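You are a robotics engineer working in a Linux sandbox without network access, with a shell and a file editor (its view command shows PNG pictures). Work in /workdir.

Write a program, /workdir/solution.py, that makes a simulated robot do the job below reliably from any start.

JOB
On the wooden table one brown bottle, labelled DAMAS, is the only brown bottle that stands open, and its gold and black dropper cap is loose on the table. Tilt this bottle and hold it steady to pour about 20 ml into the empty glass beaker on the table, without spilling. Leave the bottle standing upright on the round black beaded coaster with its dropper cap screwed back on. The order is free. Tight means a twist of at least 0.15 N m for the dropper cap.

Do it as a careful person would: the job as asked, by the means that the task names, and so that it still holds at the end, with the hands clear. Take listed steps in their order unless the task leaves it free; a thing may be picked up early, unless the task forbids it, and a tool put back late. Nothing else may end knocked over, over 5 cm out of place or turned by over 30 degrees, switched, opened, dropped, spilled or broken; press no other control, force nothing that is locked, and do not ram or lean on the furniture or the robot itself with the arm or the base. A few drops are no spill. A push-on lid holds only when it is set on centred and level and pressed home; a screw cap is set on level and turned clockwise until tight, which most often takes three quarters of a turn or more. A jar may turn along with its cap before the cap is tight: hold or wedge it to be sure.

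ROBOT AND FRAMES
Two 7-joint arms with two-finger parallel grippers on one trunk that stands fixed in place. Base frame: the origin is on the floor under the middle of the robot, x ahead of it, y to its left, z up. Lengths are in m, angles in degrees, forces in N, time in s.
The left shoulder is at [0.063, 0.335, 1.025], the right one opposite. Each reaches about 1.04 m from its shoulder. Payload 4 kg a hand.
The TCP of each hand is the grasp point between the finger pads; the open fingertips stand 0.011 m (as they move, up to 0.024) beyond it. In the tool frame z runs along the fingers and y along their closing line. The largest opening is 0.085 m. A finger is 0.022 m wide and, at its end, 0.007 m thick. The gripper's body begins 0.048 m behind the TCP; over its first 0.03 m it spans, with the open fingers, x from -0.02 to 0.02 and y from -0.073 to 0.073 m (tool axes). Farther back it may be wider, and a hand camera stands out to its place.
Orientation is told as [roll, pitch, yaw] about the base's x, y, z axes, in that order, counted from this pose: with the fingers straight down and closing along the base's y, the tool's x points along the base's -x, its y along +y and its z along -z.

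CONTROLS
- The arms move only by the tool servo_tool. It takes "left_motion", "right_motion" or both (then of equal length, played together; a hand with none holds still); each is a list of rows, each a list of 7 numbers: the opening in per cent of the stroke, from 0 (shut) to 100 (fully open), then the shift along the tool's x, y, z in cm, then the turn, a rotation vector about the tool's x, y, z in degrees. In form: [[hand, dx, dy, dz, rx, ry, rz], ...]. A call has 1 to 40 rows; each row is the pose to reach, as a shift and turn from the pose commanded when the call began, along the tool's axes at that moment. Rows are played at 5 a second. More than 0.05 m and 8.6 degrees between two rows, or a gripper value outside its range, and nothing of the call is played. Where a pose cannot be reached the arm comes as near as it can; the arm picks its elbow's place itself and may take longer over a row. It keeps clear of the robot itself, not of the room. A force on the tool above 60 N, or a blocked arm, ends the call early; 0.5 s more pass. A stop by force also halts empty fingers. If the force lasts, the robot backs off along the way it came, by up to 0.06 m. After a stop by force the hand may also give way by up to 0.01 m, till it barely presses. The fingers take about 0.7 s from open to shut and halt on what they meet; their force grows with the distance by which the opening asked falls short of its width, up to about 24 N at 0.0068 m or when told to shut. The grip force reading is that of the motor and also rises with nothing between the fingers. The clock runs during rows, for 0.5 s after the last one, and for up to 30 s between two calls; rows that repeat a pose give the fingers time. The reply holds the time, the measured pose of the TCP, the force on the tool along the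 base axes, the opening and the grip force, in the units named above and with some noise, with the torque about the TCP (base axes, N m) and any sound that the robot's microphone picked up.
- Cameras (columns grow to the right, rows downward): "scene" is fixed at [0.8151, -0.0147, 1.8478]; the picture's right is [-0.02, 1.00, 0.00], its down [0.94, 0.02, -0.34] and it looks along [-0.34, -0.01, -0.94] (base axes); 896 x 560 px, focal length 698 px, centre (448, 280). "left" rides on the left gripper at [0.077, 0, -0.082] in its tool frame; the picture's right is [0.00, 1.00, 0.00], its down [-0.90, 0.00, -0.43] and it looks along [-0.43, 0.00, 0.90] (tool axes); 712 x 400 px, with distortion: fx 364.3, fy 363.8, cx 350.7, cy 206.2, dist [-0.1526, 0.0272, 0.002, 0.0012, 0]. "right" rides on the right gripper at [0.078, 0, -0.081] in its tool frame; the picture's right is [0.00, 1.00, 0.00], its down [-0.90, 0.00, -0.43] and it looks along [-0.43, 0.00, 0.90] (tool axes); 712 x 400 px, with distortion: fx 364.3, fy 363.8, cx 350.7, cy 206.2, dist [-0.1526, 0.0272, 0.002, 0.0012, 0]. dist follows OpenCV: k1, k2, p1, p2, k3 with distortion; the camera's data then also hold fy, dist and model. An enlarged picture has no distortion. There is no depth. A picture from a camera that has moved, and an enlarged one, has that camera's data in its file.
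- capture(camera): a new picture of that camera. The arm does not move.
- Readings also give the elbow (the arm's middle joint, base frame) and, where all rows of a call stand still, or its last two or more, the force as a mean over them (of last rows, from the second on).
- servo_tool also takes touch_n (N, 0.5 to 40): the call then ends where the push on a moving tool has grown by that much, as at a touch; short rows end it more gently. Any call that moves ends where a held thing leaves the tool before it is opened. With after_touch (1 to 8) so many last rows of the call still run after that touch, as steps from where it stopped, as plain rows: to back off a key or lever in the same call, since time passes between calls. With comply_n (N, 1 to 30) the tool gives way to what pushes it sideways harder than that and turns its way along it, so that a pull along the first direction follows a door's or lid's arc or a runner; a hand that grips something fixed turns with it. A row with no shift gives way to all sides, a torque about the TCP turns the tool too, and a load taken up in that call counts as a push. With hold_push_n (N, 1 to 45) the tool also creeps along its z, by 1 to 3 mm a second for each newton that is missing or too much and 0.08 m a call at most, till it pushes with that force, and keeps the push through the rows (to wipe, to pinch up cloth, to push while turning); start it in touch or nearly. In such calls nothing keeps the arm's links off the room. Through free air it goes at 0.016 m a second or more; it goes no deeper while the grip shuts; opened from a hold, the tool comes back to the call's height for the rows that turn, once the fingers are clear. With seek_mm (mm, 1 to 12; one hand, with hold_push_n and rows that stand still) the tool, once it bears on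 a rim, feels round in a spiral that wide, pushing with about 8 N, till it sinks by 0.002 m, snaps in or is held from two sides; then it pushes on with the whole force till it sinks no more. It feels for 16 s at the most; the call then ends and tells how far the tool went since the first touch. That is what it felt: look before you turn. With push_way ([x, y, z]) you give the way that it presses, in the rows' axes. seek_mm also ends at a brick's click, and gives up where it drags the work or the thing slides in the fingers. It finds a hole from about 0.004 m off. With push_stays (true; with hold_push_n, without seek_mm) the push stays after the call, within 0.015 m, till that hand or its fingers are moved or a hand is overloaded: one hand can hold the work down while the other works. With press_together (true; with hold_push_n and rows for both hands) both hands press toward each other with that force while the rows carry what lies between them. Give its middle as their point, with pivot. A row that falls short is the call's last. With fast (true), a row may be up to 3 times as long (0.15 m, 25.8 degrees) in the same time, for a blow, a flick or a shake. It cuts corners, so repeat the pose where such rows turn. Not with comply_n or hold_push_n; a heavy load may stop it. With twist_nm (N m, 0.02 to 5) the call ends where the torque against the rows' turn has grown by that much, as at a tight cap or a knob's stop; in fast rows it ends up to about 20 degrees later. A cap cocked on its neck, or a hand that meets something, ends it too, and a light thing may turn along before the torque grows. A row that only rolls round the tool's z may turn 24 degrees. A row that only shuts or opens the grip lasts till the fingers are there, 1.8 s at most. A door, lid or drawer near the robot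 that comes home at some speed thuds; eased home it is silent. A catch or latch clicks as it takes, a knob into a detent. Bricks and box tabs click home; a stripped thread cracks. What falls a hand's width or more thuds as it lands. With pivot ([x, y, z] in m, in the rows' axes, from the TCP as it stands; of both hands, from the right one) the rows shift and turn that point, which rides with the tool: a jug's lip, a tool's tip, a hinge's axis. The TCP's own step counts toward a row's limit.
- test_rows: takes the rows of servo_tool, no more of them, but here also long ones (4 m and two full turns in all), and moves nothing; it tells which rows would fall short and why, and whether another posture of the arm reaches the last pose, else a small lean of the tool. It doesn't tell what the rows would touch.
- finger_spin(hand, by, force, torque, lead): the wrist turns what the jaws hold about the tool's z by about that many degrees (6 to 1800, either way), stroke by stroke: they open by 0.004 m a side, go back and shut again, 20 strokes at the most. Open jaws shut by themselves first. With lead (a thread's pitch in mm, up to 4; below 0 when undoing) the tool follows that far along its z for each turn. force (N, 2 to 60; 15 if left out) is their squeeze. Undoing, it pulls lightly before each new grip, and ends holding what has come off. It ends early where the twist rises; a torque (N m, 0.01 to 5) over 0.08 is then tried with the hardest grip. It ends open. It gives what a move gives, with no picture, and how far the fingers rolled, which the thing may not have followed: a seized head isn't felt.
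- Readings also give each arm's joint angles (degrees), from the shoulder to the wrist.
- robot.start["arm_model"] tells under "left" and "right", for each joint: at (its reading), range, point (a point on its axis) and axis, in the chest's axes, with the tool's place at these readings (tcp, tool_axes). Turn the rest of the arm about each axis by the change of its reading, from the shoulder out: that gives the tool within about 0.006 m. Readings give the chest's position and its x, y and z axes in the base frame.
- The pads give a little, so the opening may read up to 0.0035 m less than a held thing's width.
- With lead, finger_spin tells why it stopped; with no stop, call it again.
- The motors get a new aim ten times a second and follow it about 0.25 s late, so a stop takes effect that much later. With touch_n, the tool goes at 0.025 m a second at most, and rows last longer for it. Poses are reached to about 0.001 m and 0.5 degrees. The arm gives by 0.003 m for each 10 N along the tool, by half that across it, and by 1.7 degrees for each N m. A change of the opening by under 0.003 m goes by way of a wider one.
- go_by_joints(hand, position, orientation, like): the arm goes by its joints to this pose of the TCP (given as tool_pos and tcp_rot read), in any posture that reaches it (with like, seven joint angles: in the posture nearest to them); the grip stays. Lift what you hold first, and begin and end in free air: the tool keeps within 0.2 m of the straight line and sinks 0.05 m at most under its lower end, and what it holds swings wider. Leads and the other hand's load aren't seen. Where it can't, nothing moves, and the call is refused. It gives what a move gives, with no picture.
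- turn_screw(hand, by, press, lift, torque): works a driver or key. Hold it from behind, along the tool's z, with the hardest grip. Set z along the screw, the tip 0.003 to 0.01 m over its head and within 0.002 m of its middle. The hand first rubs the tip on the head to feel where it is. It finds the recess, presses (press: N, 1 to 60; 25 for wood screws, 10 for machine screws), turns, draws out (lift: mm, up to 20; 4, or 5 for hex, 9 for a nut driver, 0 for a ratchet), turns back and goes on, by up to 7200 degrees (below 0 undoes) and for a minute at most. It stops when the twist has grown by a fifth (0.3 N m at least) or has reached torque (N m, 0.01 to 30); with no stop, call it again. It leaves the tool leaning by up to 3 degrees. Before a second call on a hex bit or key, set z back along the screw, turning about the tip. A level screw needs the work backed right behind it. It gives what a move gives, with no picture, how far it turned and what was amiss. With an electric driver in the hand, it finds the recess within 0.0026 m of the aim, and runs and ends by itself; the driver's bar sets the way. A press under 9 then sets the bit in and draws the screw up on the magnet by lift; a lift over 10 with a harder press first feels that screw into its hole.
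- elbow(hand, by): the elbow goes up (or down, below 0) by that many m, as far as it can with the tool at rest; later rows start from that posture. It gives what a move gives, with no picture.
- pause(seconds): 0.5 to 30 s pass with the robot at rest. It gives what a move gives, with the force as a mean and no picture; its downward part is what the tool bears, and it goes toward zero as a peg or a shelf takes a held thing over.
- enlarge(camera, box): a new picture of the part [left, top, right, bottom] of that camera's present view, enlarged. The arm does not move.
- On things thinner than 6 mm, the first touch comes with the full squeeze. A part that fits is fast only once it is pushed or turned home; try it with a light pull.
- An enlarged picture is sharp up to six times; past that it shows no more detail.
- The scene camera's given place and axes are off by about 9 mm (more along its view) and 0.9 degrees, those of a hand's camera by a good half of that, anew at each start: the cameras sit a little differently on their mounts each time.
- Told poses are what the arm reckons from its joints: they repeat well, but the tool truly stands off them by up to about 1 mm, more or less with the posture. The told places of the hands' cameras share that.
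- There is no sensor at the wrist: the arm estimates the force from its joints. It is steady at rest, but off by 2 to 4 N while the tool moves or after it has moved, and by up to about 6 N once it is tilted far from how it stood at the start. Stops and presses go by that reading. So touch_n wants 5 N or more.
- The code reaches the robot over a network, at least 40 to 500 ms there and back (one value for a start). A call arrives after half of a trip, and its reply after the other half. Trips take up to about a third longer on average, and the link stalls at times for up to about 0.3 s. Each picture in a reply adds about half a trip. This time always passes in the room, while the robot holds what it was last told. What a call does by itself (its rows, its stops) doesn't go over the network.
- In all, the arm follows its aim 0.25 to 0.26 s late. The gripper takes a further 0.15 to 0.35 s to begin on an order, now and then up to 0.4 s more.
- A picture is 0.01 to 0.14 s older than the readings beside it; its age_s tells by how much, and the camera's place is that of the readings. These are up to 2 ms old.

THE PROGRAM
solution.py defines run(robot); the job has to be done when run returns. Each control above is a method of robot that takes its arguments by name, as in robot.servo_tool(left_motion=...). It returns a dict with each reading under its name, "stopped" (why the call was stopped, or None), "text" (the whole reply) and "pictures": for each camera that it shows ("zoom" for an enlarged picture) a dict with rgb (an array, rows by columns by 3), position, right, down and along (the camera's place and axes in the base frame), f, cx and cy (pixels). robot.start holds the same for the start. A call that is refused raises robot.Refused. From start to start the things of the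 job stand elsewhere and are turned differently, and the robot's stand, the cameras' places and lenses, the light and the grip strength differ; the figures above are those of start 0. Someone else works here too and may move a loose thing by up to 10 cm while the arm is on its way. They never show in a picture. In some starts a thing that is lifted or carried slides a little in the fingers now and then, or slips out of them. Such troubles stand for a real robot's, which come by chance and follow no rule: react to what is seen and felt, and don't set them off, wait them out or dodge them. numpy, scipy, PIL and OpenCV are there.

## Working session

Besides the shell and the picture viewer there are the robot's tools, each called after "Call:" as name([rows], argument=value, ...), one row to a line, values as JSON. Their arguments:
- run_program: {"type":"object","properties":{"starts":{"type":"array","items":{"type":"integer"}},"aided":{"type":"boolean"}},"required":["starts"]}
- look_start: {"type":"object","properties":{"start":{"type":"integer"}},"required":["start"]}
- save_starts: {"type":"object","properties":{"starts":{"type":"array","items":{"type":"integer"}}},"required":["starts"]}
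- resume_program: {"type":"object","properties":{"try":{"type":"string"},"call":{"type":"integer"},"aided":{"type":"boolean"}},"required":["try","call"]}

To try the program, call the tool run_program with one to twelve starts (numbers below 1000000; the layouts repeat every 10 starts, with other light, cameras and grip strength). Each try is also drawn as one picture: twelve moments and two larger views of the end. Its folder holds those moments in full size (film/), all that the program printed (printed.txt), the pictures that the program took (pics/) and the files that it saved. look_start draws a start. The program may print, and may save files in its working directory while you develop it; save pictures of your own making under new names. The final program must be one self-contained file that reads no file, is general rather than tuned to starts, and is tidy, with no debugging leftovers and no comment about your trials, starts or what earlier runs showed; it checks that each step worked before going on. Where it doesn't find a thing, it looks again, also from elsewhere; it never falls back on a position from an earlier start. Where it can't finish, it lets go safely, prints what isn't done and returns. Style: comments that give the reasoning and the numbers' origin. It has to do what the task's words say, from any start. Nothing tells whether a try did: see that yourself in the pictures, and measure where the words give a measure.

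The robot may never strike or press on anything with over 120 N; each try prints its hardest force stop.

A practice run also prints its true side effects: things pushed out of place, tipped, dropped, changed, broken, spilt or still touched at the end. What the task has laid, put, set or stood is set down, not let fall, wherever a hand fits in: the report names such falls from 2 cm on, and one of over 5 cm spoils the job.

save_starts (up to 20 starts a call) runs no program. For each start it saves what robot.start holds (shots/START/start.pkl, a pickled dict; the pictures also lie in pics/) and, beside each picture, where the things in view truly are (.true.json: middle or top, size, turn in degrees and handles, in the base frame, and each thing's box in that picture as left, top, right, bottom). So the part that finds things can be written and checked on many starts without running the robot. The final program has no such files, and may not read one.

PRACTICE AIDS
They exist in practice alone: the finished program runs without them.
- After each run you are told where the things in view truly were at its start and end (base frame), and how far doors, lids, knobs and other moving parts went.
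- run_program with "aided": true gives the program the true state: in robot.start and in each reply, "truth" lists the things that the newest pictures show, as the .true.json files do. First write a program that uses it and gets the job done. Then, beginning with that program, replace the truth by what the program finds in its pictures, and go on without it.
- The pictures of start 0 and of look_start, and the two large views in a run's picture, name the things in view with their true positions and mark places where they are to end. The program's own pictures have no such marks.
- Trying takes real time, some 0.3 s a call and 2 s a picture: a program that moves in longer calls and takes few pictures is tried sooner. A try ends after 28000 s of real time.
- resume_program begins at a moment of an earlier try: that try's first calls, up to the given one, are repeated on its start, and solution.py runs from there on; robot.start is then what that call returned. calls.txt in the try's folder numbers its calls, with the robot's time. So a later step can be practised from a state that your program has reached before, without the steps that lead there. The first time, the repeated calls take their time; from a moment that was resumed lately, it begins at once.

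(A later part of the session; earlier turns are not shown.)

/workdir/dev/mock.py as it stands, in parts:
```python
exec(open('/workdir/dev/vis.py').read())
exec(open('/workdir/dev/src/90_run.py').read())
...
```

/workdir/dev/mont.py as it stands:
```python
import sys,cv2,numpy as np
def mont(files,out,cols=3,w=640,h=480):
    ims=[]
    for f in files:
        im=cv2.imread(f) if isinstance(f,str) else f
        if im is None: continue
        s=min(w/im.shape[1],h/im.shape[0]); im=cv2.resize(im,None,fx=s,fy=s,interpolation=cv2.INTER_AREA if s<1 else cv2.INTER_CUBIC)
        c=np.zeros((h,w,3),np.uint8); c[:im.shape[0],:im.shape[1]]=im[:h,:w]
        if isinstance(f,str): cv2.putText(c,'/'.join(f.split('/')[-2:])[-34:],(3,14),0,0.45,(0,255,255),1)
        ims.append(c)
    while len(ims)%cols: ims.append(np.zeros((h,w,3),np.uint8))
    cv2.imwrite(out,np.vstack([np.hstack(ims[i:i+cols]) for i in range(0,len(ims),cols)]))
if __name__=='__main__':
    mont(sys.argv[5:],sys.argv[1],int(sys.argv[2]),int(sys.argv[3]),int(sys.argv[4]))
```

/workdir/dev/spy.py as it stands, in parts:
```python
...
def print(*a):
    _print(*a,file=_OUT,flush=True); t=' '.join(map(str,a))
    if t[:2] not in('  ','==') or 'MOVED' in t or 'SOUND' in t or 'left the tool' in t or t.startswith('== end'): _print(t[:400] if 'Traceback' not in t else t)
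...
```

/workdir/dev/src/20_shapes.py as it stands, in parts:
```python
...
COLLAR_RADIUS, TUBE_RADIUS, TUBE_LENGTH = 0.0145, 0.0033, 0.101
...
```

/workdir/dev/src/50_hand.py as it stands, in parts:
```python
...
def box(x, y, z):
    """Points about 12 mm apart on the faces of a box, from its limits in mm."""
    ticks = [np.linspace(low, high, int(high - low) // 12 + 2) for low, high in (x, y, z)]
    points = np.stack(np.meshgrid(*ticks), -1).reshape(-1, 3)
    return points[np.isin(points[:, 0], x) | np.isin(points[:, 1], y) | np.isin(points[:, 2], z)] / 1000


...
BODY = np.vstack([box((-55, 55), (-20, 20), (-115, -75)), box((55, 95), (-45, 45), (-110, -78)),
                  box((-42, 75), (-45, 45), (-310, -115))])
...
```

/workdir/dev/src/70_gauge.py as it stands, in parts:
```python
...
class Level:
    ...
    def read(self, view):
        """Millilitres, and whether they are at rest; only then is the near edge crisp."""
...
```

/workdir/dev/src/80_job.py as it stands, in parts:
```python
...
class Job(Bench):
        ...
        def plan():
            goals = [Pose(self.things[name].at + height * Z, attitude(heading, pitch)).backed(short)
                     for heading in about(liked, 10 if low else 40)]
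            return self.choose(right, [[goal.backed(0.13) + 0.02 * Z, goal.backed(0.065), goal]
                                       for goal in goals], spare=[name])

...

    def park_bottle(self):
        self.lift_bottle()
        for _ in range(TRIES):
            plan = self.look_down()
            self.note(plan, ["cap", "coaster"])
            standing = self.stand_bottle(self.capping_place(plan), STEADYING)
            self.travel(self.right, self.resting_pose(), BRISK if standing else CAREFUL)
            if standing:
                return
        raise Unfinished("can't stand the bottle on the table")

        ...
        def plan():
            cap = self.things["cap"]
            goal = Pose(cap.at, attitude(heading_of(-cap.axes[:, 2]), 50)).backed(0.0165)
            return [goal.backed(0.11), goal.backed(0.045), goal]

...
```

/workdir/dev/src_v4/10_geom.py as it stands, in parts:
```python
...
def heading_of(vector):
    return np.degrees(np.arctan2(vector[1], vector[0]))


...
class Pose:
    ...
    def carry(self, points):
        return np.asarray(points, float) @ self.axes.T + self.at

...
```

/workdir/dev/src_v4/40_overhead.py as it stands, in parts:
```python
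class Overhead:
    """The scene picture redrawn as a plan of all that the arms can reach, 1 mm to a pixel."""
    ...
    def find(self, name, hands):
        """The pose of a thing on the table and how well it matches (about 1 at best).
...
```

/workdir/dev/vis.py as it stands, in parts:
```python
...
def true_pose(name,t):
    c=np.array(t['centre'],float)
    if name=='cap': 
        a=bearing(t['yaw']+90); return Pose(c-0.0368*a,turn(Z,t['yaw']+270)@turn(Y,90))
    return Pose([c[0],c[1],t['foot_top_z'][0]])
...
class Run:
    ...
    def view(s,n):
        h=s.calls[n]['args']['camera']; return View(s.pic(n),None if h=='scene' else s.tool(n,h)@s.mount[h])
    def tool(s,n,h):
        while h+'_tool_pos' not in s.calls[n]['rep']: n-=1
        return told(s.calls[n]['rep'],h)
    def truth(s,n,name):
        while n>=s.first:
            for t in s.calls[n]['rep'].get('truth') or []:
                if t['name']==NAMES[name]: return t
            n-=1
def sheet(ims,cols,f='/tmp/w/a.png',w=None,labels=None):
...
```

```bash
cd /workdir; cat > /tmp/w/q16.py <<'E'
exec(open('/workdir/dev/vis.py').read())
ims=[];lab=[];data=[]
for d in sorted(glob.glob('runs/01[567]_*')):
    R=Run(d[5:]); st=[e for e in R.events if e['name']=='@step']
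    a=[e['n'] for e in st if e['step']=='park_bottle']; b=[e['n'] for e in st if e['step']=='fit_cap']
    if not a or not b: continue
    ns=[n for n,e in R.calls.items() if e['name']=='capture' and e['args']['camera']=='left' and a[0]<n<=b[0]]
    n=ns[-1]; v=R.view(n); plan=Overhead(v,R.table); 
    hands=np.vstack([R.tool(n,h).carry(np.vstack([BODY,box((-20,20),(-60,60),(-90,24))])) for h in('left','right')])
    p,m=plan.find('cap',hands); t=true_pose('cap',R.truth(n,'cap'))
    e=1e3*(p.at-t.at); da=(heading_of(p.axes[:,2])-heading_of(t.axes[:,2])+180)%360-180
    print(d[5:],n,'match %.2f'%m,e.round(),round(da))
    if d[-2:] in('24','69','44','46','48','50','55','61'):
        im=(np.exp(plan.plan(COLLAR_RADIUS)[0])-8).clip(0,255).astype(np.uint8)[...,::-1]; r,c=((t.at[:2]-plan.CORNER)*1000).astype(int)
        im=cv2.resize(im[r-60:r+60,c-60:c+60],None,fx=4,fy=4,interpolation=cv2.INTER_CUBIC)
        for q,col in((t,(0,255,0)),(p,(0,0,255))):
            u=[tuple((((q.carry(k*Z)[:2]-plan.CORNER)*1000-[r-60,c-60])*4).astype(int)[::-1].tolist()) for k in(0,0.02)]
            cv2.line(im,u[0],u[1],col,2); cv2.circle(im,u[0],5,col,-1)
        ims.append(im); lab.append(d[5:])
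sheet(ims[:8],4,labels=lab)
E
python3 /tmp/w/q16.py
```

```text
015_start24 37 match 0.62 [-2. -6. -2.] -24
015_start28 19 match 0.68 [-2. -4.  0.] -24
015_start34 19 match 0.65 [-1. -5. -0.] -24
015_start36 43 match 0.10 [103. 326.  -0.] -126
015_start37 19 match 0.72 [-4. -2. -1.] -18
015_start38 19 match 0.71 [-2. -4. -0.] -24
015_start39 19 match 0.65 [-3. -3. -0.] -21
015_start40 19 match 0.83 [-2. -1.  1.] -15
015_start41 37 match 0.16 [129.  28.  -0.] -24
015_start42 19 match 0.86 [-2.  0. -1.] -6
015_start43 19 match 0.83 [-3.  1.  0.] -12
016_start44 82 match 0.75 [-0. -3.  0.] -15
016_start45 111 match 0.83 [-1.  3. -0.] 0
016_start46 75 match 0.82 [-1. -3. -1.] -12
016_start47 85 match 0.70 [-2. -3. -0.] -21
016_start48 84 match 0.74 [-2. -3.  0.] -21
016_start49 92 match 0.72 [-1. -3. -1.] -18
016_start50 77 match 0.81 [ 1. -2. -1.] -15
016_start51 77 match 0.83 [-2. -0. -0.] -15
016_start52 100 match 0.83 [-0. -3.  0.] -15
016_start53 93 match 0.82 [-1. -2.  0.] -15
016_start54 134 match 0.69 [-2. -5. -0.] -21
016_start55 115 match 0.81 [-1. -2. -0.] -12
017_start60 120 match 0.81 [-1. -1.  1.] -9
017_start61 119 match 0.84 [-0. -0. -1.] -6
017_start62 146 match 0.86 [-1.  1. -1.] -3
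017_start63 19 match 0.83 [-1. -2. -0.] -9
017_start64 27 match 0.72 [-1. -3. -0.] -18
017_start65 19 match 0.22 [91. 36. -2.] -48
017_start66 19 match 0.77 [-1. -3. -0.] -15
017_start67 19 match 0.73 [-0. -3.  1.] -21
017_start68 19 match 0.72 [-1. -3. -2.] -21
017_start69 21 match 0.48 [-8. -4.  0.] -39
```

View /tmp/w/a.png

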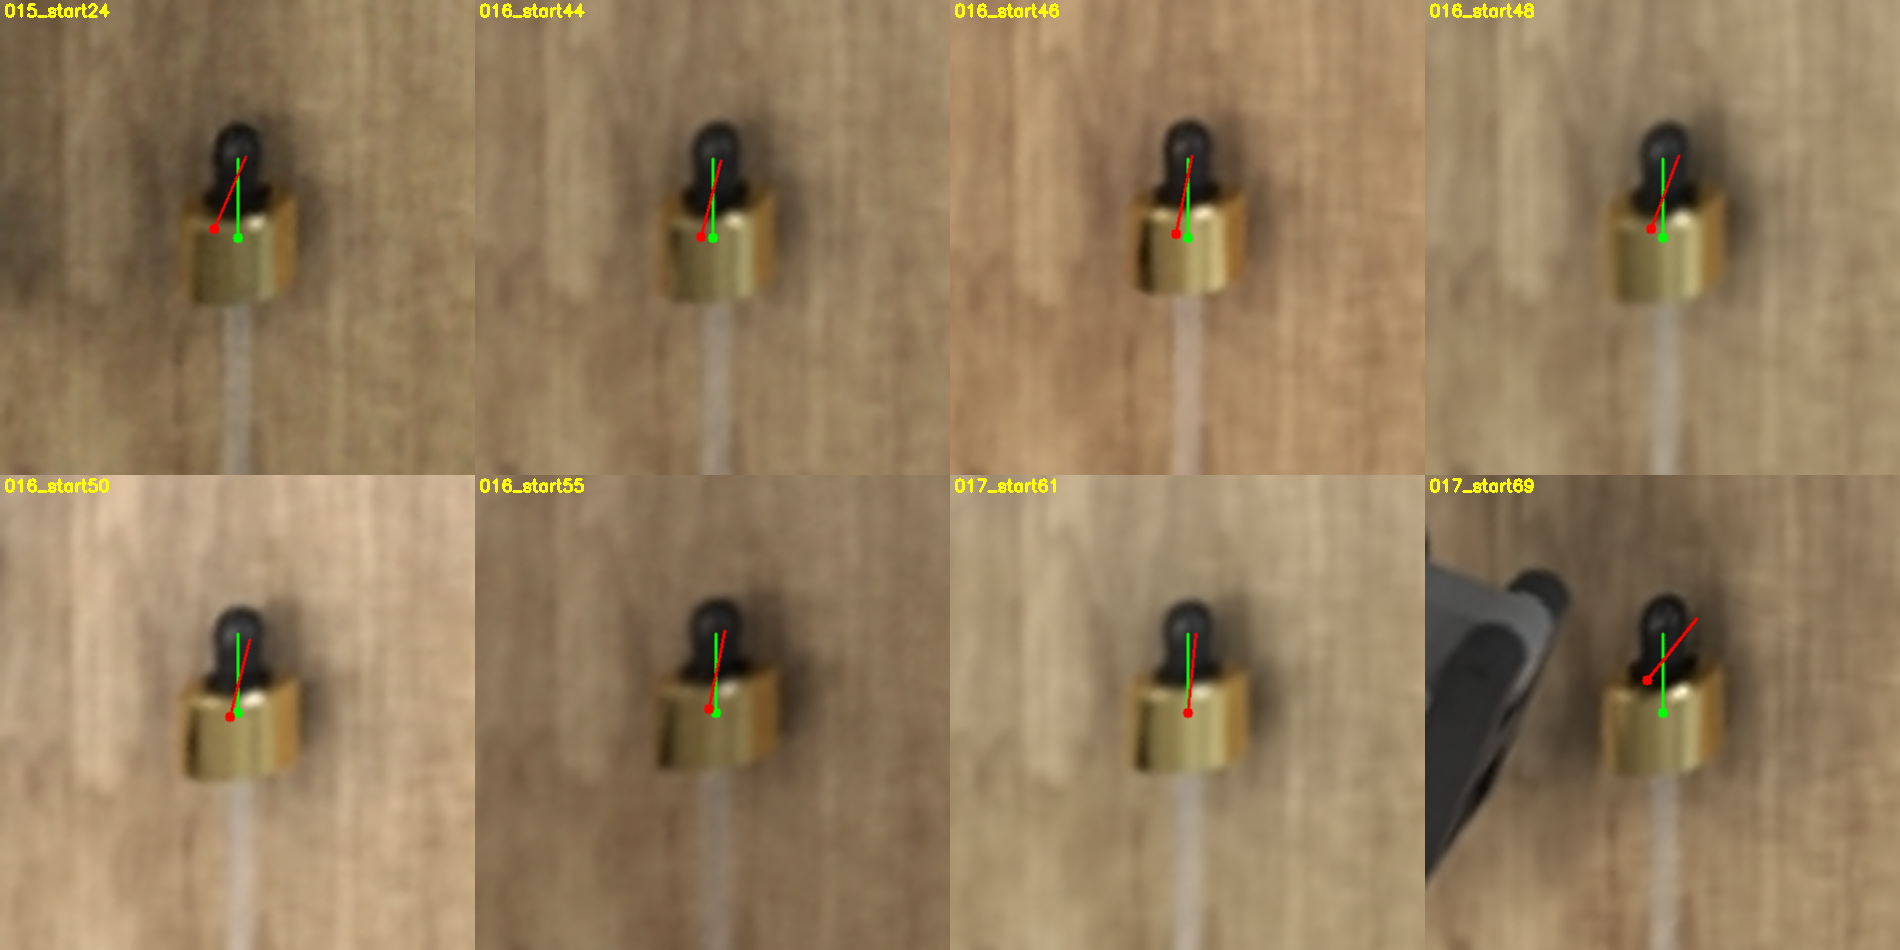

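```bash
cd /workdir; ls; ls dev dev/src; wc -l dev/src/*; ls runs | tail -5
```

```text
dev
pics
runs
shots
solution.py
start0
dev:
base.py
build.py
e1.py
e2.py
e3.py
e4.py
e5.py
e6.py
kin.py
mock.py
model.py
mont.py
shapefit.py
spy.py
src
src_v1
src_v2
src_v3
src_v4
sub.py
util.py
vis.py

dev/src:
00_head.py
10_geom.py
20_shapes.py
30_view.py
40_overhead.py
50_hand.py
60_bench.py
70_gauge.py
80_job.py
90_run.py
    7 dev/src/00_head.py
   76 dev/src/10_geom.py
   61 dev/src/20_shapes.py
  162 dev/src/30_view.py
   95 dev/src/40_overhead.py
  193 dev/src/50_hand.py
  175 dev/src/60_bench.py
  150 dev/src/70_gauge.py
  470 dev/src/80_job.py
   14 dev/src/90_run.py
 1403 total
017_start65
017_start66
017_start67
017_start68
017_start69
```

```bash
cd /workdir/dev/src; cat 00_head.py 10_geom.py 20_shapes.py 30_view.py
```

```text
"""Pours 20 ml from the open dropper bottle into the beaker, caps it and stands it on the coaster.

The scene camera gives rough places. The hands' cameras then match the outlines of the things from
close by, read the level in the beaker and watch for things that slide in the fingers or get moved.
Lengths are in m and angles in degrees unless a comment says otherwise.
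"""

import cv2
import numpy as np
from scipy.spatial.transform import Rotation

X, Y, Z = np.eye(3)


# ---------------------------------------------------------------- geometry

def turn(axis, degrees):
    """Matrix of a turn about a unit axis."""
    return Rotation.from_rotvec(np.radians(degrees) * np.asarray(axis, float)).as_matrix()


def bearing(heading):
    """Level unit vector, heading degrees to the left of straight ahead."""
    return turn(Z, heading) @ X


def heading_of(vector):
    return np.degrees(np.arctan2(vector[1], vector[0]))


def attitude(heading, pitch, roll=0.0):
    """Tool axes with the fingers along heading and pitch degrees below level.

    Roll 0 has the hand's camera on top and roll +-180 underneath.
    """
    level = np.column_stack([Z, -Y, X])
    return turn(Z, heading) @ turn(Y, pitch) @ level @ turn(Z, roll)


def angle_between(a, b):
    return np.degrees(np.arccos(np.clip(a @ b / np.linalg.norm(a) / np.linalg.norm(b), -1, 1)))


def apart(a, b):
    """Distance as seen from above."""
    return float(np.hypot(a[0] - b[0], a[1] - b[1]))


class Pose:
    """A place and three axes (the columns of a matrix); a @ b chains two of them."""

    def __init__(self, at=(0, 0, 0), axes=None):
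        self.at = np.array(at, float)
        self.axes = np.eye(3) if axes is None else axes

    def __matmul__(self, other):
        return Pose(self.carry(other.at), self.axes @ other.axes)

    def __add__(self, shift):
        return Pose(self.at + shift, self.axes)

    def carry(self, points):
        return np.asarray(points, float) @ self.axes.T + self.at

    def inverse(self):
        return Pose(-self.at @ self.axes, self.axes.T)

    def backed(self, distance):
        """Drawn back along its own z."""
        return self + -distance * self.axes[:, 2]

    def turned(self, rotation, pivot):
        return Pose(pivot + rotation @ (self.at - pivot), rotation @ self.axes)

    def toward(self, other, part):
        swing = Rotation.from_matrix(other.axes @ self.axes.T).as_rotvec()
        return Pose(self.at + part * (other.at - self.at),
                    Rotation.from_rotvec(part * swing).as_matrix() @ self.axes)

    def degrees_to(self, other):
        return np.degrees(Rotation.from_matrix(other.axes @ self.axes.T).magnitude())


# ---------------------------------------------------------------- shapes

# A shape is a list of convex parts, each a cloud of points and a tint. The tint weighs the
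# colour change from inside the part to outside it; with all zeros any change counts.
DARK = np.ones(3) / 3
ANY = np.zeros(3)
MILKY = -Z


def lathe(*profile):
    """Points on a body that is round about z, from (height, radius) pairs in mm."""
    angle = np.radians(np.arange(0, 360, 7.5))
    ring = np.column_stack([np.cos(angle), np.sin(angle), 0 * angle])
    return np.vstack([radius * ring + height * Z for height, radius in profile]) / 1000


def pad_shape():
    """Both open fingers in the tool frame: the dark rubber and the pale edge of its backing."""
    angle = np.radians(np.arange(0, 91, 15))
    corner = np.column_stack([6 + 5 * np.cos(angle), 6 + 5 * np.sin(angle)])
    rim = np.vstack([[11, -26.3], corner])
    shape = []
    for side in (1, -1):
        for edge, faces, tint in ((np.vstack([rim, rim * [-1, 1]]), (42.55, 44.0), DARK),
                                  (rim[:5], (44.0, 49.05), ANY)):
            shape.append((np.array([[x, side * y, z] for x, z in edge for y in faces]) / 1000, tint))
    return shape


PADS = pad_shape()

# Sizes of the four things, measured in close-ups (m).
BOTTLE_RADIUS, BOTTLE_HEIGHT, NECK_RADIUS, SHOULDER_HEIGHT = 0.024, 0.127, 0.0093, 0.103
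BEAKER_RADIUS, BEAKER_HEIGHT = 0.027, 0.073
COASTER_RADIUS, COASTER_HEIGHT, COASTER_FLOOR = 0.0625, 0.021, 0.007
COLLAR_RADIUS, TUBE_RADIUS, TUBE_LENGTH = 0.0145, 0.0033, 0.101

# Standing things have their origin in the middle of the foot. The cap has it in the middle of
# the gold collar, with z toward the bulb.
NECK = (lathe((108.5, 9.25), (127, 9.25)), DARK)
SHOULDER = (lathe((99.7, 23.8), (102.7, 23.1), (104.7, 21), (106.7, 16), (108.5, 9.25)), DARK)
LABEL = (lathe((6.3, 23.8), (99.7, 23.8)), ANY)
BULB = (lathe((12.5, 5.4), (23.3, 5.8), (25.4, 5.3), (27.2, 4.1), (28.4, 2.2), (28.8, 0.1)), DARK)
FLANGE = (lathe((9, 8.25), (12, 8.25)), DARK)
COLLAR = (lathe((-10.1, 14.55), (9.1, 14.55), (10.1, 13.5)), ANY)
TUBE = (lathe((-16, 3.3), (-87.5, 3.3), (-100.6, 1.1)), MILKY)

# Heights of the collar's middle over the bottle's foot: resting on the thread, and screwed home.
SEATED, TIGHT = 0.1245, 0.1203
SHAPES = {
    "bottle": [NECK, SHOULDER, LABEL],
    "cap": [BULB, FLANGE, COLLAR, TUBE],
    "capped bottle": [SHOULDER, LABEL, *((cloud + TIGHT * Z, tint) for cloud, tint in (BULB, FLANGE, COLLAR))],
    "coaster": [(lathe((0, 53), (3, 58), (10, 60.5), (17, 58), (20, 53)), DARK)],
}
# As an obstacle each thing is an upright post (radius, height), the lying cap a row of them.
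POSTS = {"bottle": (BOTTLE_RADIUS, BOTTLE_HEIGHT), "capped bottle": (BOTTLE_RADIUS, TIGHT + 0.03),
         "beaker": (BEAKER_RADIUS, BEAKER_HEIGHT), "coaster": (COASTER_RADIUS, COASTER_HEIGHT),
         "cap": (COLLAR_RADIUS, 2 * COLLAR_RADIUS)}


# ---------------------------------------------------------------- pictures

class View:
    """A picture with its camera, whose pose is the told one unless a better one is given."""

    def __init__(self, picture, camera=None):
        self.rgb = picture["rgb"].astype(np.float32)
        self.size = np.array(self.rgb.shape[1::-1])
        axes = np.column_stack([picture[name] for name in ("right", "down", "along")])
        self.camera = camera or Pose(picture["position"], axes)
        self.focal = np.array([picture["f"], picture.get("fy") or picture["f"]])
        self.centre = np.array([picture["cx"], picture["cy"]])
        self.dist = picture.get("dist")

    def rays(self, points):
        """Points as directions (x / z, y / z) in the camera's axes."""
        local = (np.asarray(points) - self.camera.at) @ self.camera.axes
        return local[..., :2] / np.maximum(local[..., 2:], 0.01)

    def pixels(self, points):
        ray = self.rays(points)
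        if self.dist is not None:
            k1, k2, p1, p2, k3 = self.dist
            # The lens formula folds back far outside the picture, hence the clip.
            x, y = np.moveaxis(np.clip(ray, -1.6, 1.6), -1, 0)
            rr = x * x + y * y
            gain = 1 + rr * (k1 + rr * (k2 + rr * k3))
            ray = np.stack([x * gain + 2 * p1 * x * y + p2 * (rr + 2 * x * x),
                            y * gain + 2 * p2 * x * y + p1 * (rr + 2 * y * y)], -1)
        return self.centre + self.focal * ray

    def scale(self, point):
        """Pixels per metre at a point."""
        return self.focal[0] / max((point - self.camera.at) @ self.camera.axes[:, 2], 0.01)

    def shows(self, pixels, margin=3):
        return np.all((pixels > margin) & (pixels < self.size - margin), axis=-1)

    def sample(self, pixels, blur=0.0):
        """Colours at a two-dimensional array of pixel places."""
        image = cv2.GaussianBlur(self.rgb, (0, 0), blur) if blur else self.rgb
        return cv2.remap(image, (pixels - 0.5).astype(np.float32), None, cv2.INTER_LINEAR,
                         borderMode=cv2.BORDER_REPLICATE)


class Outline:
    """Points along the edge of each convex part of a shape, as one view sees it at a pose."""

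    def __init__(self, view, shape, pose, spacing=3.0):
        points, normals, tints, parts = [], [], [], []
        for number, (cloud, tint) in enumerate(shape):
            hull = cv2.convexHull(view.rays(pose.carry(cloud)).astype(np.float32),
                                  returnPoints=False)[:, 0]
            loop = cloud[np.append(hull, hull[0])]
            way = np.linalg.norm(np.diff(view.rays(pose.carry(loop)), axis=0), axis=1)
            way = np.append(0, np.cumsum(way)) * view.focal[0]
            stops = np.linspace(0, way[-1], int(np.clip(way[-1] / spacing, 24, 120)) * 4 + 1)
            dense = np.column_stack([np.interp(stops, way, column) for column in loop.T])
            seen = view.pixels(pose.carry(dense))
            along = seen[3::4] - seen[1::4]
            along /= np.linalg.norm(along, axis=1, keepdims=True) + 1e-9
            points.append(dense[2::4])
            normals.append(np.column_stack([along[:, 1], -along[:, 0]]))
            tints.append(np.tile(tint, (len(along), 1)))
            parts.append(np.full(len(along), number))
        self.points, self.normals = np.vstack(points), np.vstack(normals)
        self.tints, self.parts = np.vstack(tints), np.concatenate(parts)

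    def steps(self, outside, inside):
        """Contrast across the edge, relative to the brightness there, in each part's own sense."""
        change = (outside - inside) / ((outside + inside).mean(-1, keepdims=True) + 30)
        signed = (change * self.tints[:, None]).sum(-1)
        either = np.abs(change).mean(-1)
        return np.where(self.tints.any(axis=1)[:, None], signed, either)


def grid(reach, pitch, *axes):
    """All shifts up to reach along these axes, pitch apart."""
    ticks = np.arange(-round(reach / pitch), round(reach / pitch) + 1) * pitch
    return np.stack(np.meshgrid(*[ticks] * len(axes)), -1).reshape(-1, len(axes)) @ np.array(axes)


def middle_in_view(view, shape, pose):
    """The point to turn a shape about, so that a turn doesn't also shift what is seen of it."""
    points = pose.carry(Outline(view, shape, pose, spacing=12.0).points)
    return np.average(points, axis=0, weights=view.shows(view.pixels(points)) + 1e-6)


def search(view, shape, pose, shifts, gap):
    """The shift of pose at which the outline has the most contrast; gap (pixels) is the leeway."""
    edge = Outline(view, shape, pose, spacing=6.0)
    pixels = view.pixels(pose.carry(edge.points)[:, None] + shifts)
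    across = gap * edge.normals[:, None]
    steps = edge.steps(view.sample(pixels + across, gap / 2), view.sample(pixels - across, gap / 2))
    # The tanh keeps a few harsh edges from outvoting a whole faint outline.
    score = (np.tanh(steps / 0.2) * view.shows(pixels)).mean(axis=0)
    return pose + shifts[score.argmax()], score.max()


def refine(view, shape, pose, shifts=(), turns=(), reaches=(6, 4, 2.5, 2), faint=0.08):
    """Draws the outline onto the nearest edges by shifting and turning the pose along given axes.

    Returns the pose and, for each part, the share of its outline in view that lies on an edge.
    A step of less than faint hardly counts as an edge.
    """
    pivot = middle_in_view(view, shape, pose)

    def moved(amounts):
        spin = np.array(amounts[len(shifts):]) @ np.reshape(turns, (-1, 3))
        return (pose.turned(Rotation.from_rotvec(spin).as_matrix(), pivot)
                + np.array(amounts[:len(shifts)]) @ np.reshape(shifts, (-1, 3)))

    for reach in reaches:
        edge = Outline(view, shape, pose)
        pixels = view.pixels(pose.carry(edge.points))
        ticks = np.arange(-reach - 1.5, reach + 1.6, 0.5)
        line = view.sample(pixels[:, None] + ticks[:, None] * edge.normals[:, None], 0.7)
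        change = line[:, 4:] - line[:, :-4]
        level = line.mean(axis=1, keepdims=True)
        steps = edge.steps(level + change / 2, level - change / 2)
        row, peak = np.arange(len(steps)), steps[:, 1:-1].argmax(axis=1) + 1
        before, top, after = steps[row, peak - 1], steps[row, peak], steps[row, peak + 1]
        summit = (top >= before) & (top >= after) & view.shows(pixels)
        offset = ticks[2:-2][peak] + summit * 0.25 * (after - before) / np.maximum(
            2 * top - before - after, 1e-6)
        weight = summit * np.clip(top / faint, 0, 1) ** 2
        slopes = np.column_stack([
            ((view.pixels(moved(nudge).carry(edge.points)) - pixels) * edge.normals).sum(1) / 1e-4
            for nudge in 1e-4 * np.eye(len(shifts) + len(turns))])
        # One pixel's worth of damping per 10 mm or 0.1 rad holds what the picture can't tell.
        damping = np.diag([1e4] * len(shifts) + [1e2] * len(turns))
        miss = offset
        for width in reach * np.array([2, 1, 0.5, 0.35, 0.25, 0.25]):
            trust = weight / (1 + (miss / width) ** 2) ** 2
            amounts = np.linalg.solve(slopes.T * trust @ slopes + damping, slopes.T * trust @ offset)
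            miss = offset - slopes @ amounts
        pose = moved(amounts)
    # The shapes are true to about 0.4 mm, which in a close view is more than a pixel.
    hits = weight * (np.abs(miss) < max(1, 0.0004 * view.scale(pose.at)))
    shown = view.shows(pixels)
    return pose, np.bincount(edge.parts, hits) / np.maximum(np.bincount(edge.parts, shown), 12)


def fit(view, shape, guess, reach, shifts, hinge=Z, swing=0, loose=False):
    """Looks for a shape up to reach from guess along two axes and swing degrees about a hinge.

    The search goes from coarse to fine and ends with refine; loose frees the third shift there.
    """
    pivot = middle_in_view(view, shape, guess)
    scale, notch = view.scale(pivot), 4
    while True:
        pitch = max(reach / 12, 2 / scale)
        angles = np.arange(-(swing // notch), swing // notch + 1) * notch
        guess, _ = max((search(view, shape, guess.turned(turn(hinge, angle), pivot),
                               grid(reach, pitch, *shifts), max(2, 0.8 * pitch * scale))
                        for angle in angles), key=lambda found: found[1])
        if pitch * scale < 4:
            return refine(view, shape, guess, (X, Y, Z) if loose else shifts, [hinge] if swing else [])
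        pivot = middle_in_view(view, shape, guess)
        reach, swing, notch = 2 * pitch, min(swing, notch), notch / 2
```

```bash
cd /workdir/dev/src; cat 40_overhead.py 50_hand.py
```

```text
class Overhead:
    """The scene picture redrawn as a plan of all that the arms can reach, 1 mm to a pixel."""

    CORNER = np.array([0.40, -0.60])
    SIZE = (600, 1200)

    def __init__(self, view, table):
        self.view, self.table = view, table
        plan, seen = self.plan(0.0)
        # The wood is warmer in colour than the floor under any light; the chairs are warmer still.
        warmth = cv2.GaussianBlur(plan[..., 0] - plan[..., 2], (0, 0), 3)
        lit = seen & (plan.mean(-1) > np.median(plan.mean(-1)[seen]) - 0.5)
        floor, wood = np.percentile(warmth[lit], [10, 75])
        for _ in range(5):
            warm = warmth > (floor + wood) / 2
            floor, wood = np.median(warmth[lit & ~warm]), np.median(warmth[lit & warm])
        bare = (lit & (np.abs(warmth - wood) < 0.55 * (wood - floor))).astype(np.uint8)
        bare = cv2.morphologyEx(bare, cv2.MORPH_OPEN, np.ones((9, 9), np.uint8))
        _, patches, stats, _ = cv2.connectedComponentsWithStats(bare)
        self.bare = (patches == 1 + stats[1:, cv2.CC_STAT_AREA].argmax()).astype(np.uint8)
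        self.top = cv2.fillConvexPoly(np.zeros_like(bare), cv2.convexHull(cv2.findNonZero(self.bare)), 1)
        self.wood = np.median(plan[self.bare > 0], axis=0)

    def place(self, row, column, height=0.0):
        return np.stack(np.broadcast_arrays(self.CORNER[0] + row / 1000, self.CORNER[1] + column / 1000,
                                            self.table + height), -1)

    def plan(self, height):
        """Log colours on the level plane this far above the table, and where it is in view."""
        pixels = self.view.pixels(self.place(*np.indices(self.SIZE), height))
        return np.log(self.view.sample(pixels) + 8), self.view.shows(pixels)

    @staticmethod
    def ring(inner, outer):
        reach = int(outer) + 1
        radius = np.hypot(*np.mgrid[-reach:reach + 1, -reach:reach + 1])
        return ((radius >= inner) & (radius <= outer)).astype(np.uint8)

    def around(self, image, inner, outer):
        """Mean over a ring (radii in mm) about each pixel."""
        ring = self.ring(inner, outer)
        return cv2.filter2D(image, -1, ring / ring.sum())

    def find(self, name, hands):
        """The pose of a thing on the table and how well it matches (about 1 at best).

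        hands are points on the robot: its black grippers must not pass for a dark thing.
        """
        height = {"bottle": SHOULDER_HEIGHT, "capped bottle": SHOULDER_HEIGHT, "beaker": BEAKER_HEIGHT,
                  "coaster": COASTER_FLOOR, "cap": COLLAR_RADIUS}[name]
        plan, seen = self.plan(height)
        tone = (plan - self.wood).astype(np.float32)
        grey = tone.mean(-1)
        dark = np.clip(-grey / 0.4 - 0.75, 0, 1)
        # The collar is gold with pale streaks.
        gold = np.clip((tone[..., 1] - tone[..., 2]) / 0.12 - 0.5, 0, 1)
        gold = cv2.morphologyEx(gold, cv2.MORPH_CLOSE, np.ones((11, 11), np.uint8))
        if name == "coaster":
            score = self.around(dark, 0, 55) - self.around(dark, 67, 77)
        elif name in ("bottle", "capped bottle"):
            glass = dark if name == "bottle" else np.maximum(dark, gold)
            score = self.around(glass, 0, 21) - self.around(glass, 28, 36)
        elif name == "cap":
            # The bulb is a dark blob 20 mm from the collar's middle.
            bulb = self.around(dark, 0, 7) - self.around(dark, 11, 17)
            score = np.minimum(self.around(gold, 0, 15) - self.around(gold, 20, 28),
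                               cv2.dilate(bulb, self.ring(17, 23)))
        else:
            # From above the glass shows only by its rim, a dark line 2 mm wide.
            line = cv2.morphologyEx(cv2.GaussianBlur(grey, (0, 0), 0.7), cv2.MORPH_BLACKHAT,
                                    np.ones((7, 7), np.uint8))
            line = np.clip(line / 0.25, 0, 1)
            score = (self.around(line, 24.5, 26.5) - self.around(line, 29, 33) / 2
                     - self.around(line, 18, 22) / 2 - self.around(dark, 0, 20))
        eye, free = self.view.camera.at, self.top.copy()
        rays = hands[hands[:, 2] < eye[2] - 0.02] - eye
        cast = eye + rays * (self.table + height - eye[2]) / rays[:, 2:]
        for row, column in np.round((cast[:, :2] - self.CORNER) * 1000).astype(int):
            free[max(row, 0):max(row + 1, 0), max(column, 0):max(column + 1, 0)] = 0
        allowed = seen & (cv2.erode(free, self.ring(0, 12)) > 0)
        row, column = np.unravel_index(np.where(allowed, score, -1).argmax(), self.SIZE)
        pose, match = Pose(self.place(row, column)), score[row, column]
        if name == "cap":
            heading = max(range(0, 360, 3), key=lambda heading: cv2.getRectSubPix(
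                bulb, (1, 1), tuple(([row, column] + 20 * bearing(heading)[:2])[::-1]))[0, 0])
            pose = Pose(pose.at + COLLAR_RADIUS * Z, turn(Z, heading) @ turn(Y, 90))
        return pose, float(match) if allowed[row, column] else 0.0

    def open_places(self, margin):
        """Places on the table, 10 mm apart, with nothing but bare wood within margin."""
        room = cv2.distanceTransform(np.pad(self.bare, 1), cv2.DIST_L2, 5)[1:-1, 1:-1]
        rows, columns = np.nonzero(room[::10, ::10] > 1000 * margin)
        return self.place(10 * rows, 10 * columns)


# ---------------------------------------------------------------- hands

class Unfinished(Exception):
    """A step of the job can't be completed."""


class Slipped(Exception):
    """What a hand holds has slid too far in its fingers, or has left them."""

    def __init__(self, hand):
        super().__init__(f"the {hand.holds} has slipped in the {hand.name} hand")
        self.hand = hand


def box(x, y, z):
    """Points about 12 mm apart on the faces of a box, from its limits in mm."""
    ticks = [np.linspace(low, high, int(high - low) // 12 + 2) for low, high in (x, y, z)]
    points = np.stack(np.meshgrid(*ticks), -1).reshape(-1, 3)
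    return points[np.isin(points[:, 0], x) | np.isin(points[:, 1], y) | np.isin(points[:, 2], z)] / 1000


# The hand's motor block, camera and wrist in its tool frame.
BODY = np.vstack([box((-55, 55), (-20, 20), (-115, -75)), box((55, 95), (-45, 45), (-110, -78)),
                  box((-42, 75), (-45, 45), (-310, -115))])
WRIST = 0.31                # from the TCP back to the wrist's joints
STRETCH = (0.243, 0.735)    # least and greatest distance from shoulder to wrist, by the arm's model
STROKE = 0.085
TOUCH = 8                   # N; the force estimate is off by up to 6 while the arm moves
UPENDED = np.diag([-1.0, 1.0, -1.0])    # the tool's axes at a roll, pitch and yaw of 0
# Metres and degrees to a row; servo_tool takes up to 0.05 and 8.6.
BRISK, CAREFUL, SLOW = (0.04, 7.0), (0.025, 5.0), (0.012, 3.0)


def route(start, stops, pace):
    """One pose to a row from start through the stops, easing in and out."""
    poses = [start, *stops]
    marks = np.cumsum([0] + [max(np.linalg.norm(b.at - a.at) / pace[0], a.degrees_to(b) / pace[1], 1e-6)
                             for a, b in zip(poses, poses[1:])])
    count = int(np.ceil(marks[-1])) + 2
    speed = np.minimum(np.minimum(np.arange(count) + 1, count - np.arange(count)), 3)
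    path = []
    for mark in marks[-1] * np.cumsum(speed) / speed.sum():
        leg = min(np.searchsorted(marks, mark), len(stops)) - 1
        path.append(poses[leg].toward(poses[leg + 1], (mark - marks[leg]) / (marks[leg + 1] - marks[leg])))
    return path


class Hand:
    """One arm with its gripper and camera. Both hands share the dict of latest readings."""

    def __init__(self, robot, name, readings):
        self.robot, self.name, self.readings = robot, name, readings
        self.side = 1 if name == "left" else -1     # the arms are mirror images
        self.shoulder = np.array([0.063, 0.335 * self.side, 1.025])
        self.opening = 100.0
        self.mount = None                    # the camera's pose in the tool frame
        self.holds, self.load = None, None   # the held thing's name and its pose in the tool frame
        self.first_load, self.grip_width = None, 0.0    # how that was when the fingers shut

    def call(self, control, **arguments):
        reply = getattr(self.robot, control)(**arguments)
        self.readings.update(reply)
        return reply

    def reading(self, what):
        return self.readings[f"{self.name}_{what}"]

    @property
    def pose(self):
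        axes = Rotation.from_euler("xyz", self.reading("tcp_rot"), degrees=True).as_matrix()
        return Pose(self.reading("tool_pos"), axes @ UPENDED)

    def slack(self, pose):
        """How far the wrist is from the nearer end of its reach at this pose."""
        stretch = np.linalg.norm(pose.backed(WRIST).at - self.shoulder)
        return min(stretch - STRETCH[0], STRETCH[1] - stretch)

    def bulk(self, emptied=False):
        """Points on the hand and on what it holds, or on the wide open hand, in the tool frame."""
        half = 500 * (STROKE if emptied else self.reading("width"))
        side = np.vstack([box((-11, 11), (half, half + 16), (-30, 24)),
                          box((-20, 20), (0, 56 + 0.4 * half), (-90, -30))])
        load = [self.load.carry(cloud[::4]) for cloud, _ in SHAPES.get(self.holds, []) if not emptied]
        return np.vstack([BODY, side, side * [1, -1, 1], *load])

    def play(self, rows, **options):
        """Plays rows of (shift in cm, turn in degrees); returns why they were stopped, if so."""
        rows = [[self.opening, *map(float, row)] for row in rows]
        stopped = self.call("servo_tool", **{f"{self.name}_motion": rows}, **options)["stopped"]
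        if stopped and self.holds:
            # If the stop was for a lost load, the fingers need a moment to shut on nothing.
            self.call("pause", seconds=0.5)
        self.feel()
        return stopped

    def feel(self):
        """Raises Slipped, once, when the fingers have shut further than their load allows."""
        if self.holds and self.reading("width") < self.grip_width - 0.005:
            self.grip_width = 0.0
            raise Slipped(self)

    def follow(self, path, **options):
        # 22 rows at the briskest pace turn less than 180 degrees, where rotation vectors wrap.
        for first in range(0, len(path), 22):
            back = self.pose.inverse()
            steps = [back @ pose for pose in path[first:first + 22]]
            stopped = self.play([[*100 * step.at, *Rotation.from_matrix(step.axes).as_rotvec(degrees=True)]
                                 for step in steps], **options)
            if stopped:
                return stopped
        return None

    def go(self, *stops, pace=BRISK, rest=1):
        """Moves through the stops, and rests there for some rows so that the arm has settled."""
        for _ in range(2):
            stopped = self.follow(route(self.pose, stops, pace) + [stops[-1]] * rest)
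            if np.linalg.norm(self.pose.at - stops[-1].at) < 0.004 and self.pose.degrees_to(stops[-1]) < 2:
                return
            if stopped:
                break
            stops = stops[-1:]
        raise Unfinished(f"the {self.name} hand can't get to {stops[-1].at.round(3)} ({stopped})")

    def change_posture(self, pose, joints):
        """Goes to a pose in free air, in the posture nearest to these joint angles."""
        angles = Rotation.from_matrix(pose.axes @ UPENDED).as_euler("xyz", degrees=True)
        try:
            self.call("go_by_joints", hand=self.name, position=pose.at.tolist(),
                      orientation=angles.tolist(), like=joints)
        except self.robot.Refused:
            self.roll_for(pose.axes)
        self.go(pose)

    def press_down(self, depth):
        """Sinks by up to depth, 10 mm a second; true if it met something on the way."""
        start = self.pose
        return bool(self.follow([start + -sunk * Z for sunk in np.arange(0.002, depth + 0.001, 0.002)],
                                touch_n=TOUCH))

    def twist_to(self, axes):
        """The roll that leaves only a swing to these axes, the way that the last joint allows."""
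        *_, z, w = Rotation.from_matrix(self.pose.axes.T @ axes).as_quat()
        joint = self.side * self.reading("joint angles")[6]
        return (joint + 2 * np.degrees(np.arctan2(z, w)) + 180) % 360 - 180 - joint

    def roll_for(self, axes):
        degrees = self.twist_to(axes)
        calls = int(abs(degrees) // 170) + 1
        for _ in range(calls if abs(degrees) > 20 else 0):
            ticks = np.linspace(0, degrees / calls, int(abs(degrees) / calls // 22) + 2)
            self.play([[0, 0, 0, 0, 0, tick] for tick in (*ticks[1:], ticks[-1])])

    def open_to(self, width):
        self.opening, self.holds = 100 * width / STROKE, None
        self.play([[0] * 6])

    def grasp(self, name, pose):
        """Shuts on a thing at this pose; true if the fingers stop at its width."""
        self.open_to(0)
        # The opening reads up to 3.5 mm short, since the pads give.
        if not -0.007 < self.reading("width") - 2 * POSTS[name][0] < 0.003:
            return False
        load = self.pose.inverse() @ pose
        self.first_load = self.load = Pose(load.at * [1, 0, 1], load.axes)    # the fingers centre it
        self.holds, self.grip_width = name, self.reading("width")
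        return True

    def looking_from(self, eye, axes):
        """The pose with these axes that has the camera at eye."""
        return Pose(eye - axes @ self.mount.at, axes)

    def view(self):
        return View(self.call("capture", camera=self.name)["pictures"][self.name], self.pose @ self.mount)

    def close_up(self, view, points):
        """An enlarged picture of the part of view that holds these points."""
        pixels = view.pixels(points)
        limits = np.clip([pixels.min(axis=0) - 8, pixels.max(axis=0) + 8], 0, view.size).astype(int)
        reply = self.call("enlarge", camera=self.name, box=limits.ravel().tolist())
        return View(reply["pictures"]["zoom"], view.camera)

    def calibrate(self, picture):
        """Finds how the camera really sits from where the open fingers show in its picture."""
        view, tool = View(picture), self.pose
        right, down, along = view.camera.axes.T
        seen, _ = search(view, PADS, tool, grid(0.012, 0.0015, right, down, 2 * along), 3)
        seen, support = refine(view, PADS, seen, view.camera.axes.T, view.camera.axes.T, (6, 5, 4, 3, 2, 2))
        found = support.mean() > 0.4
        self.mount = (seen if found else tool).inverse() @ view.camera
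        return found
```

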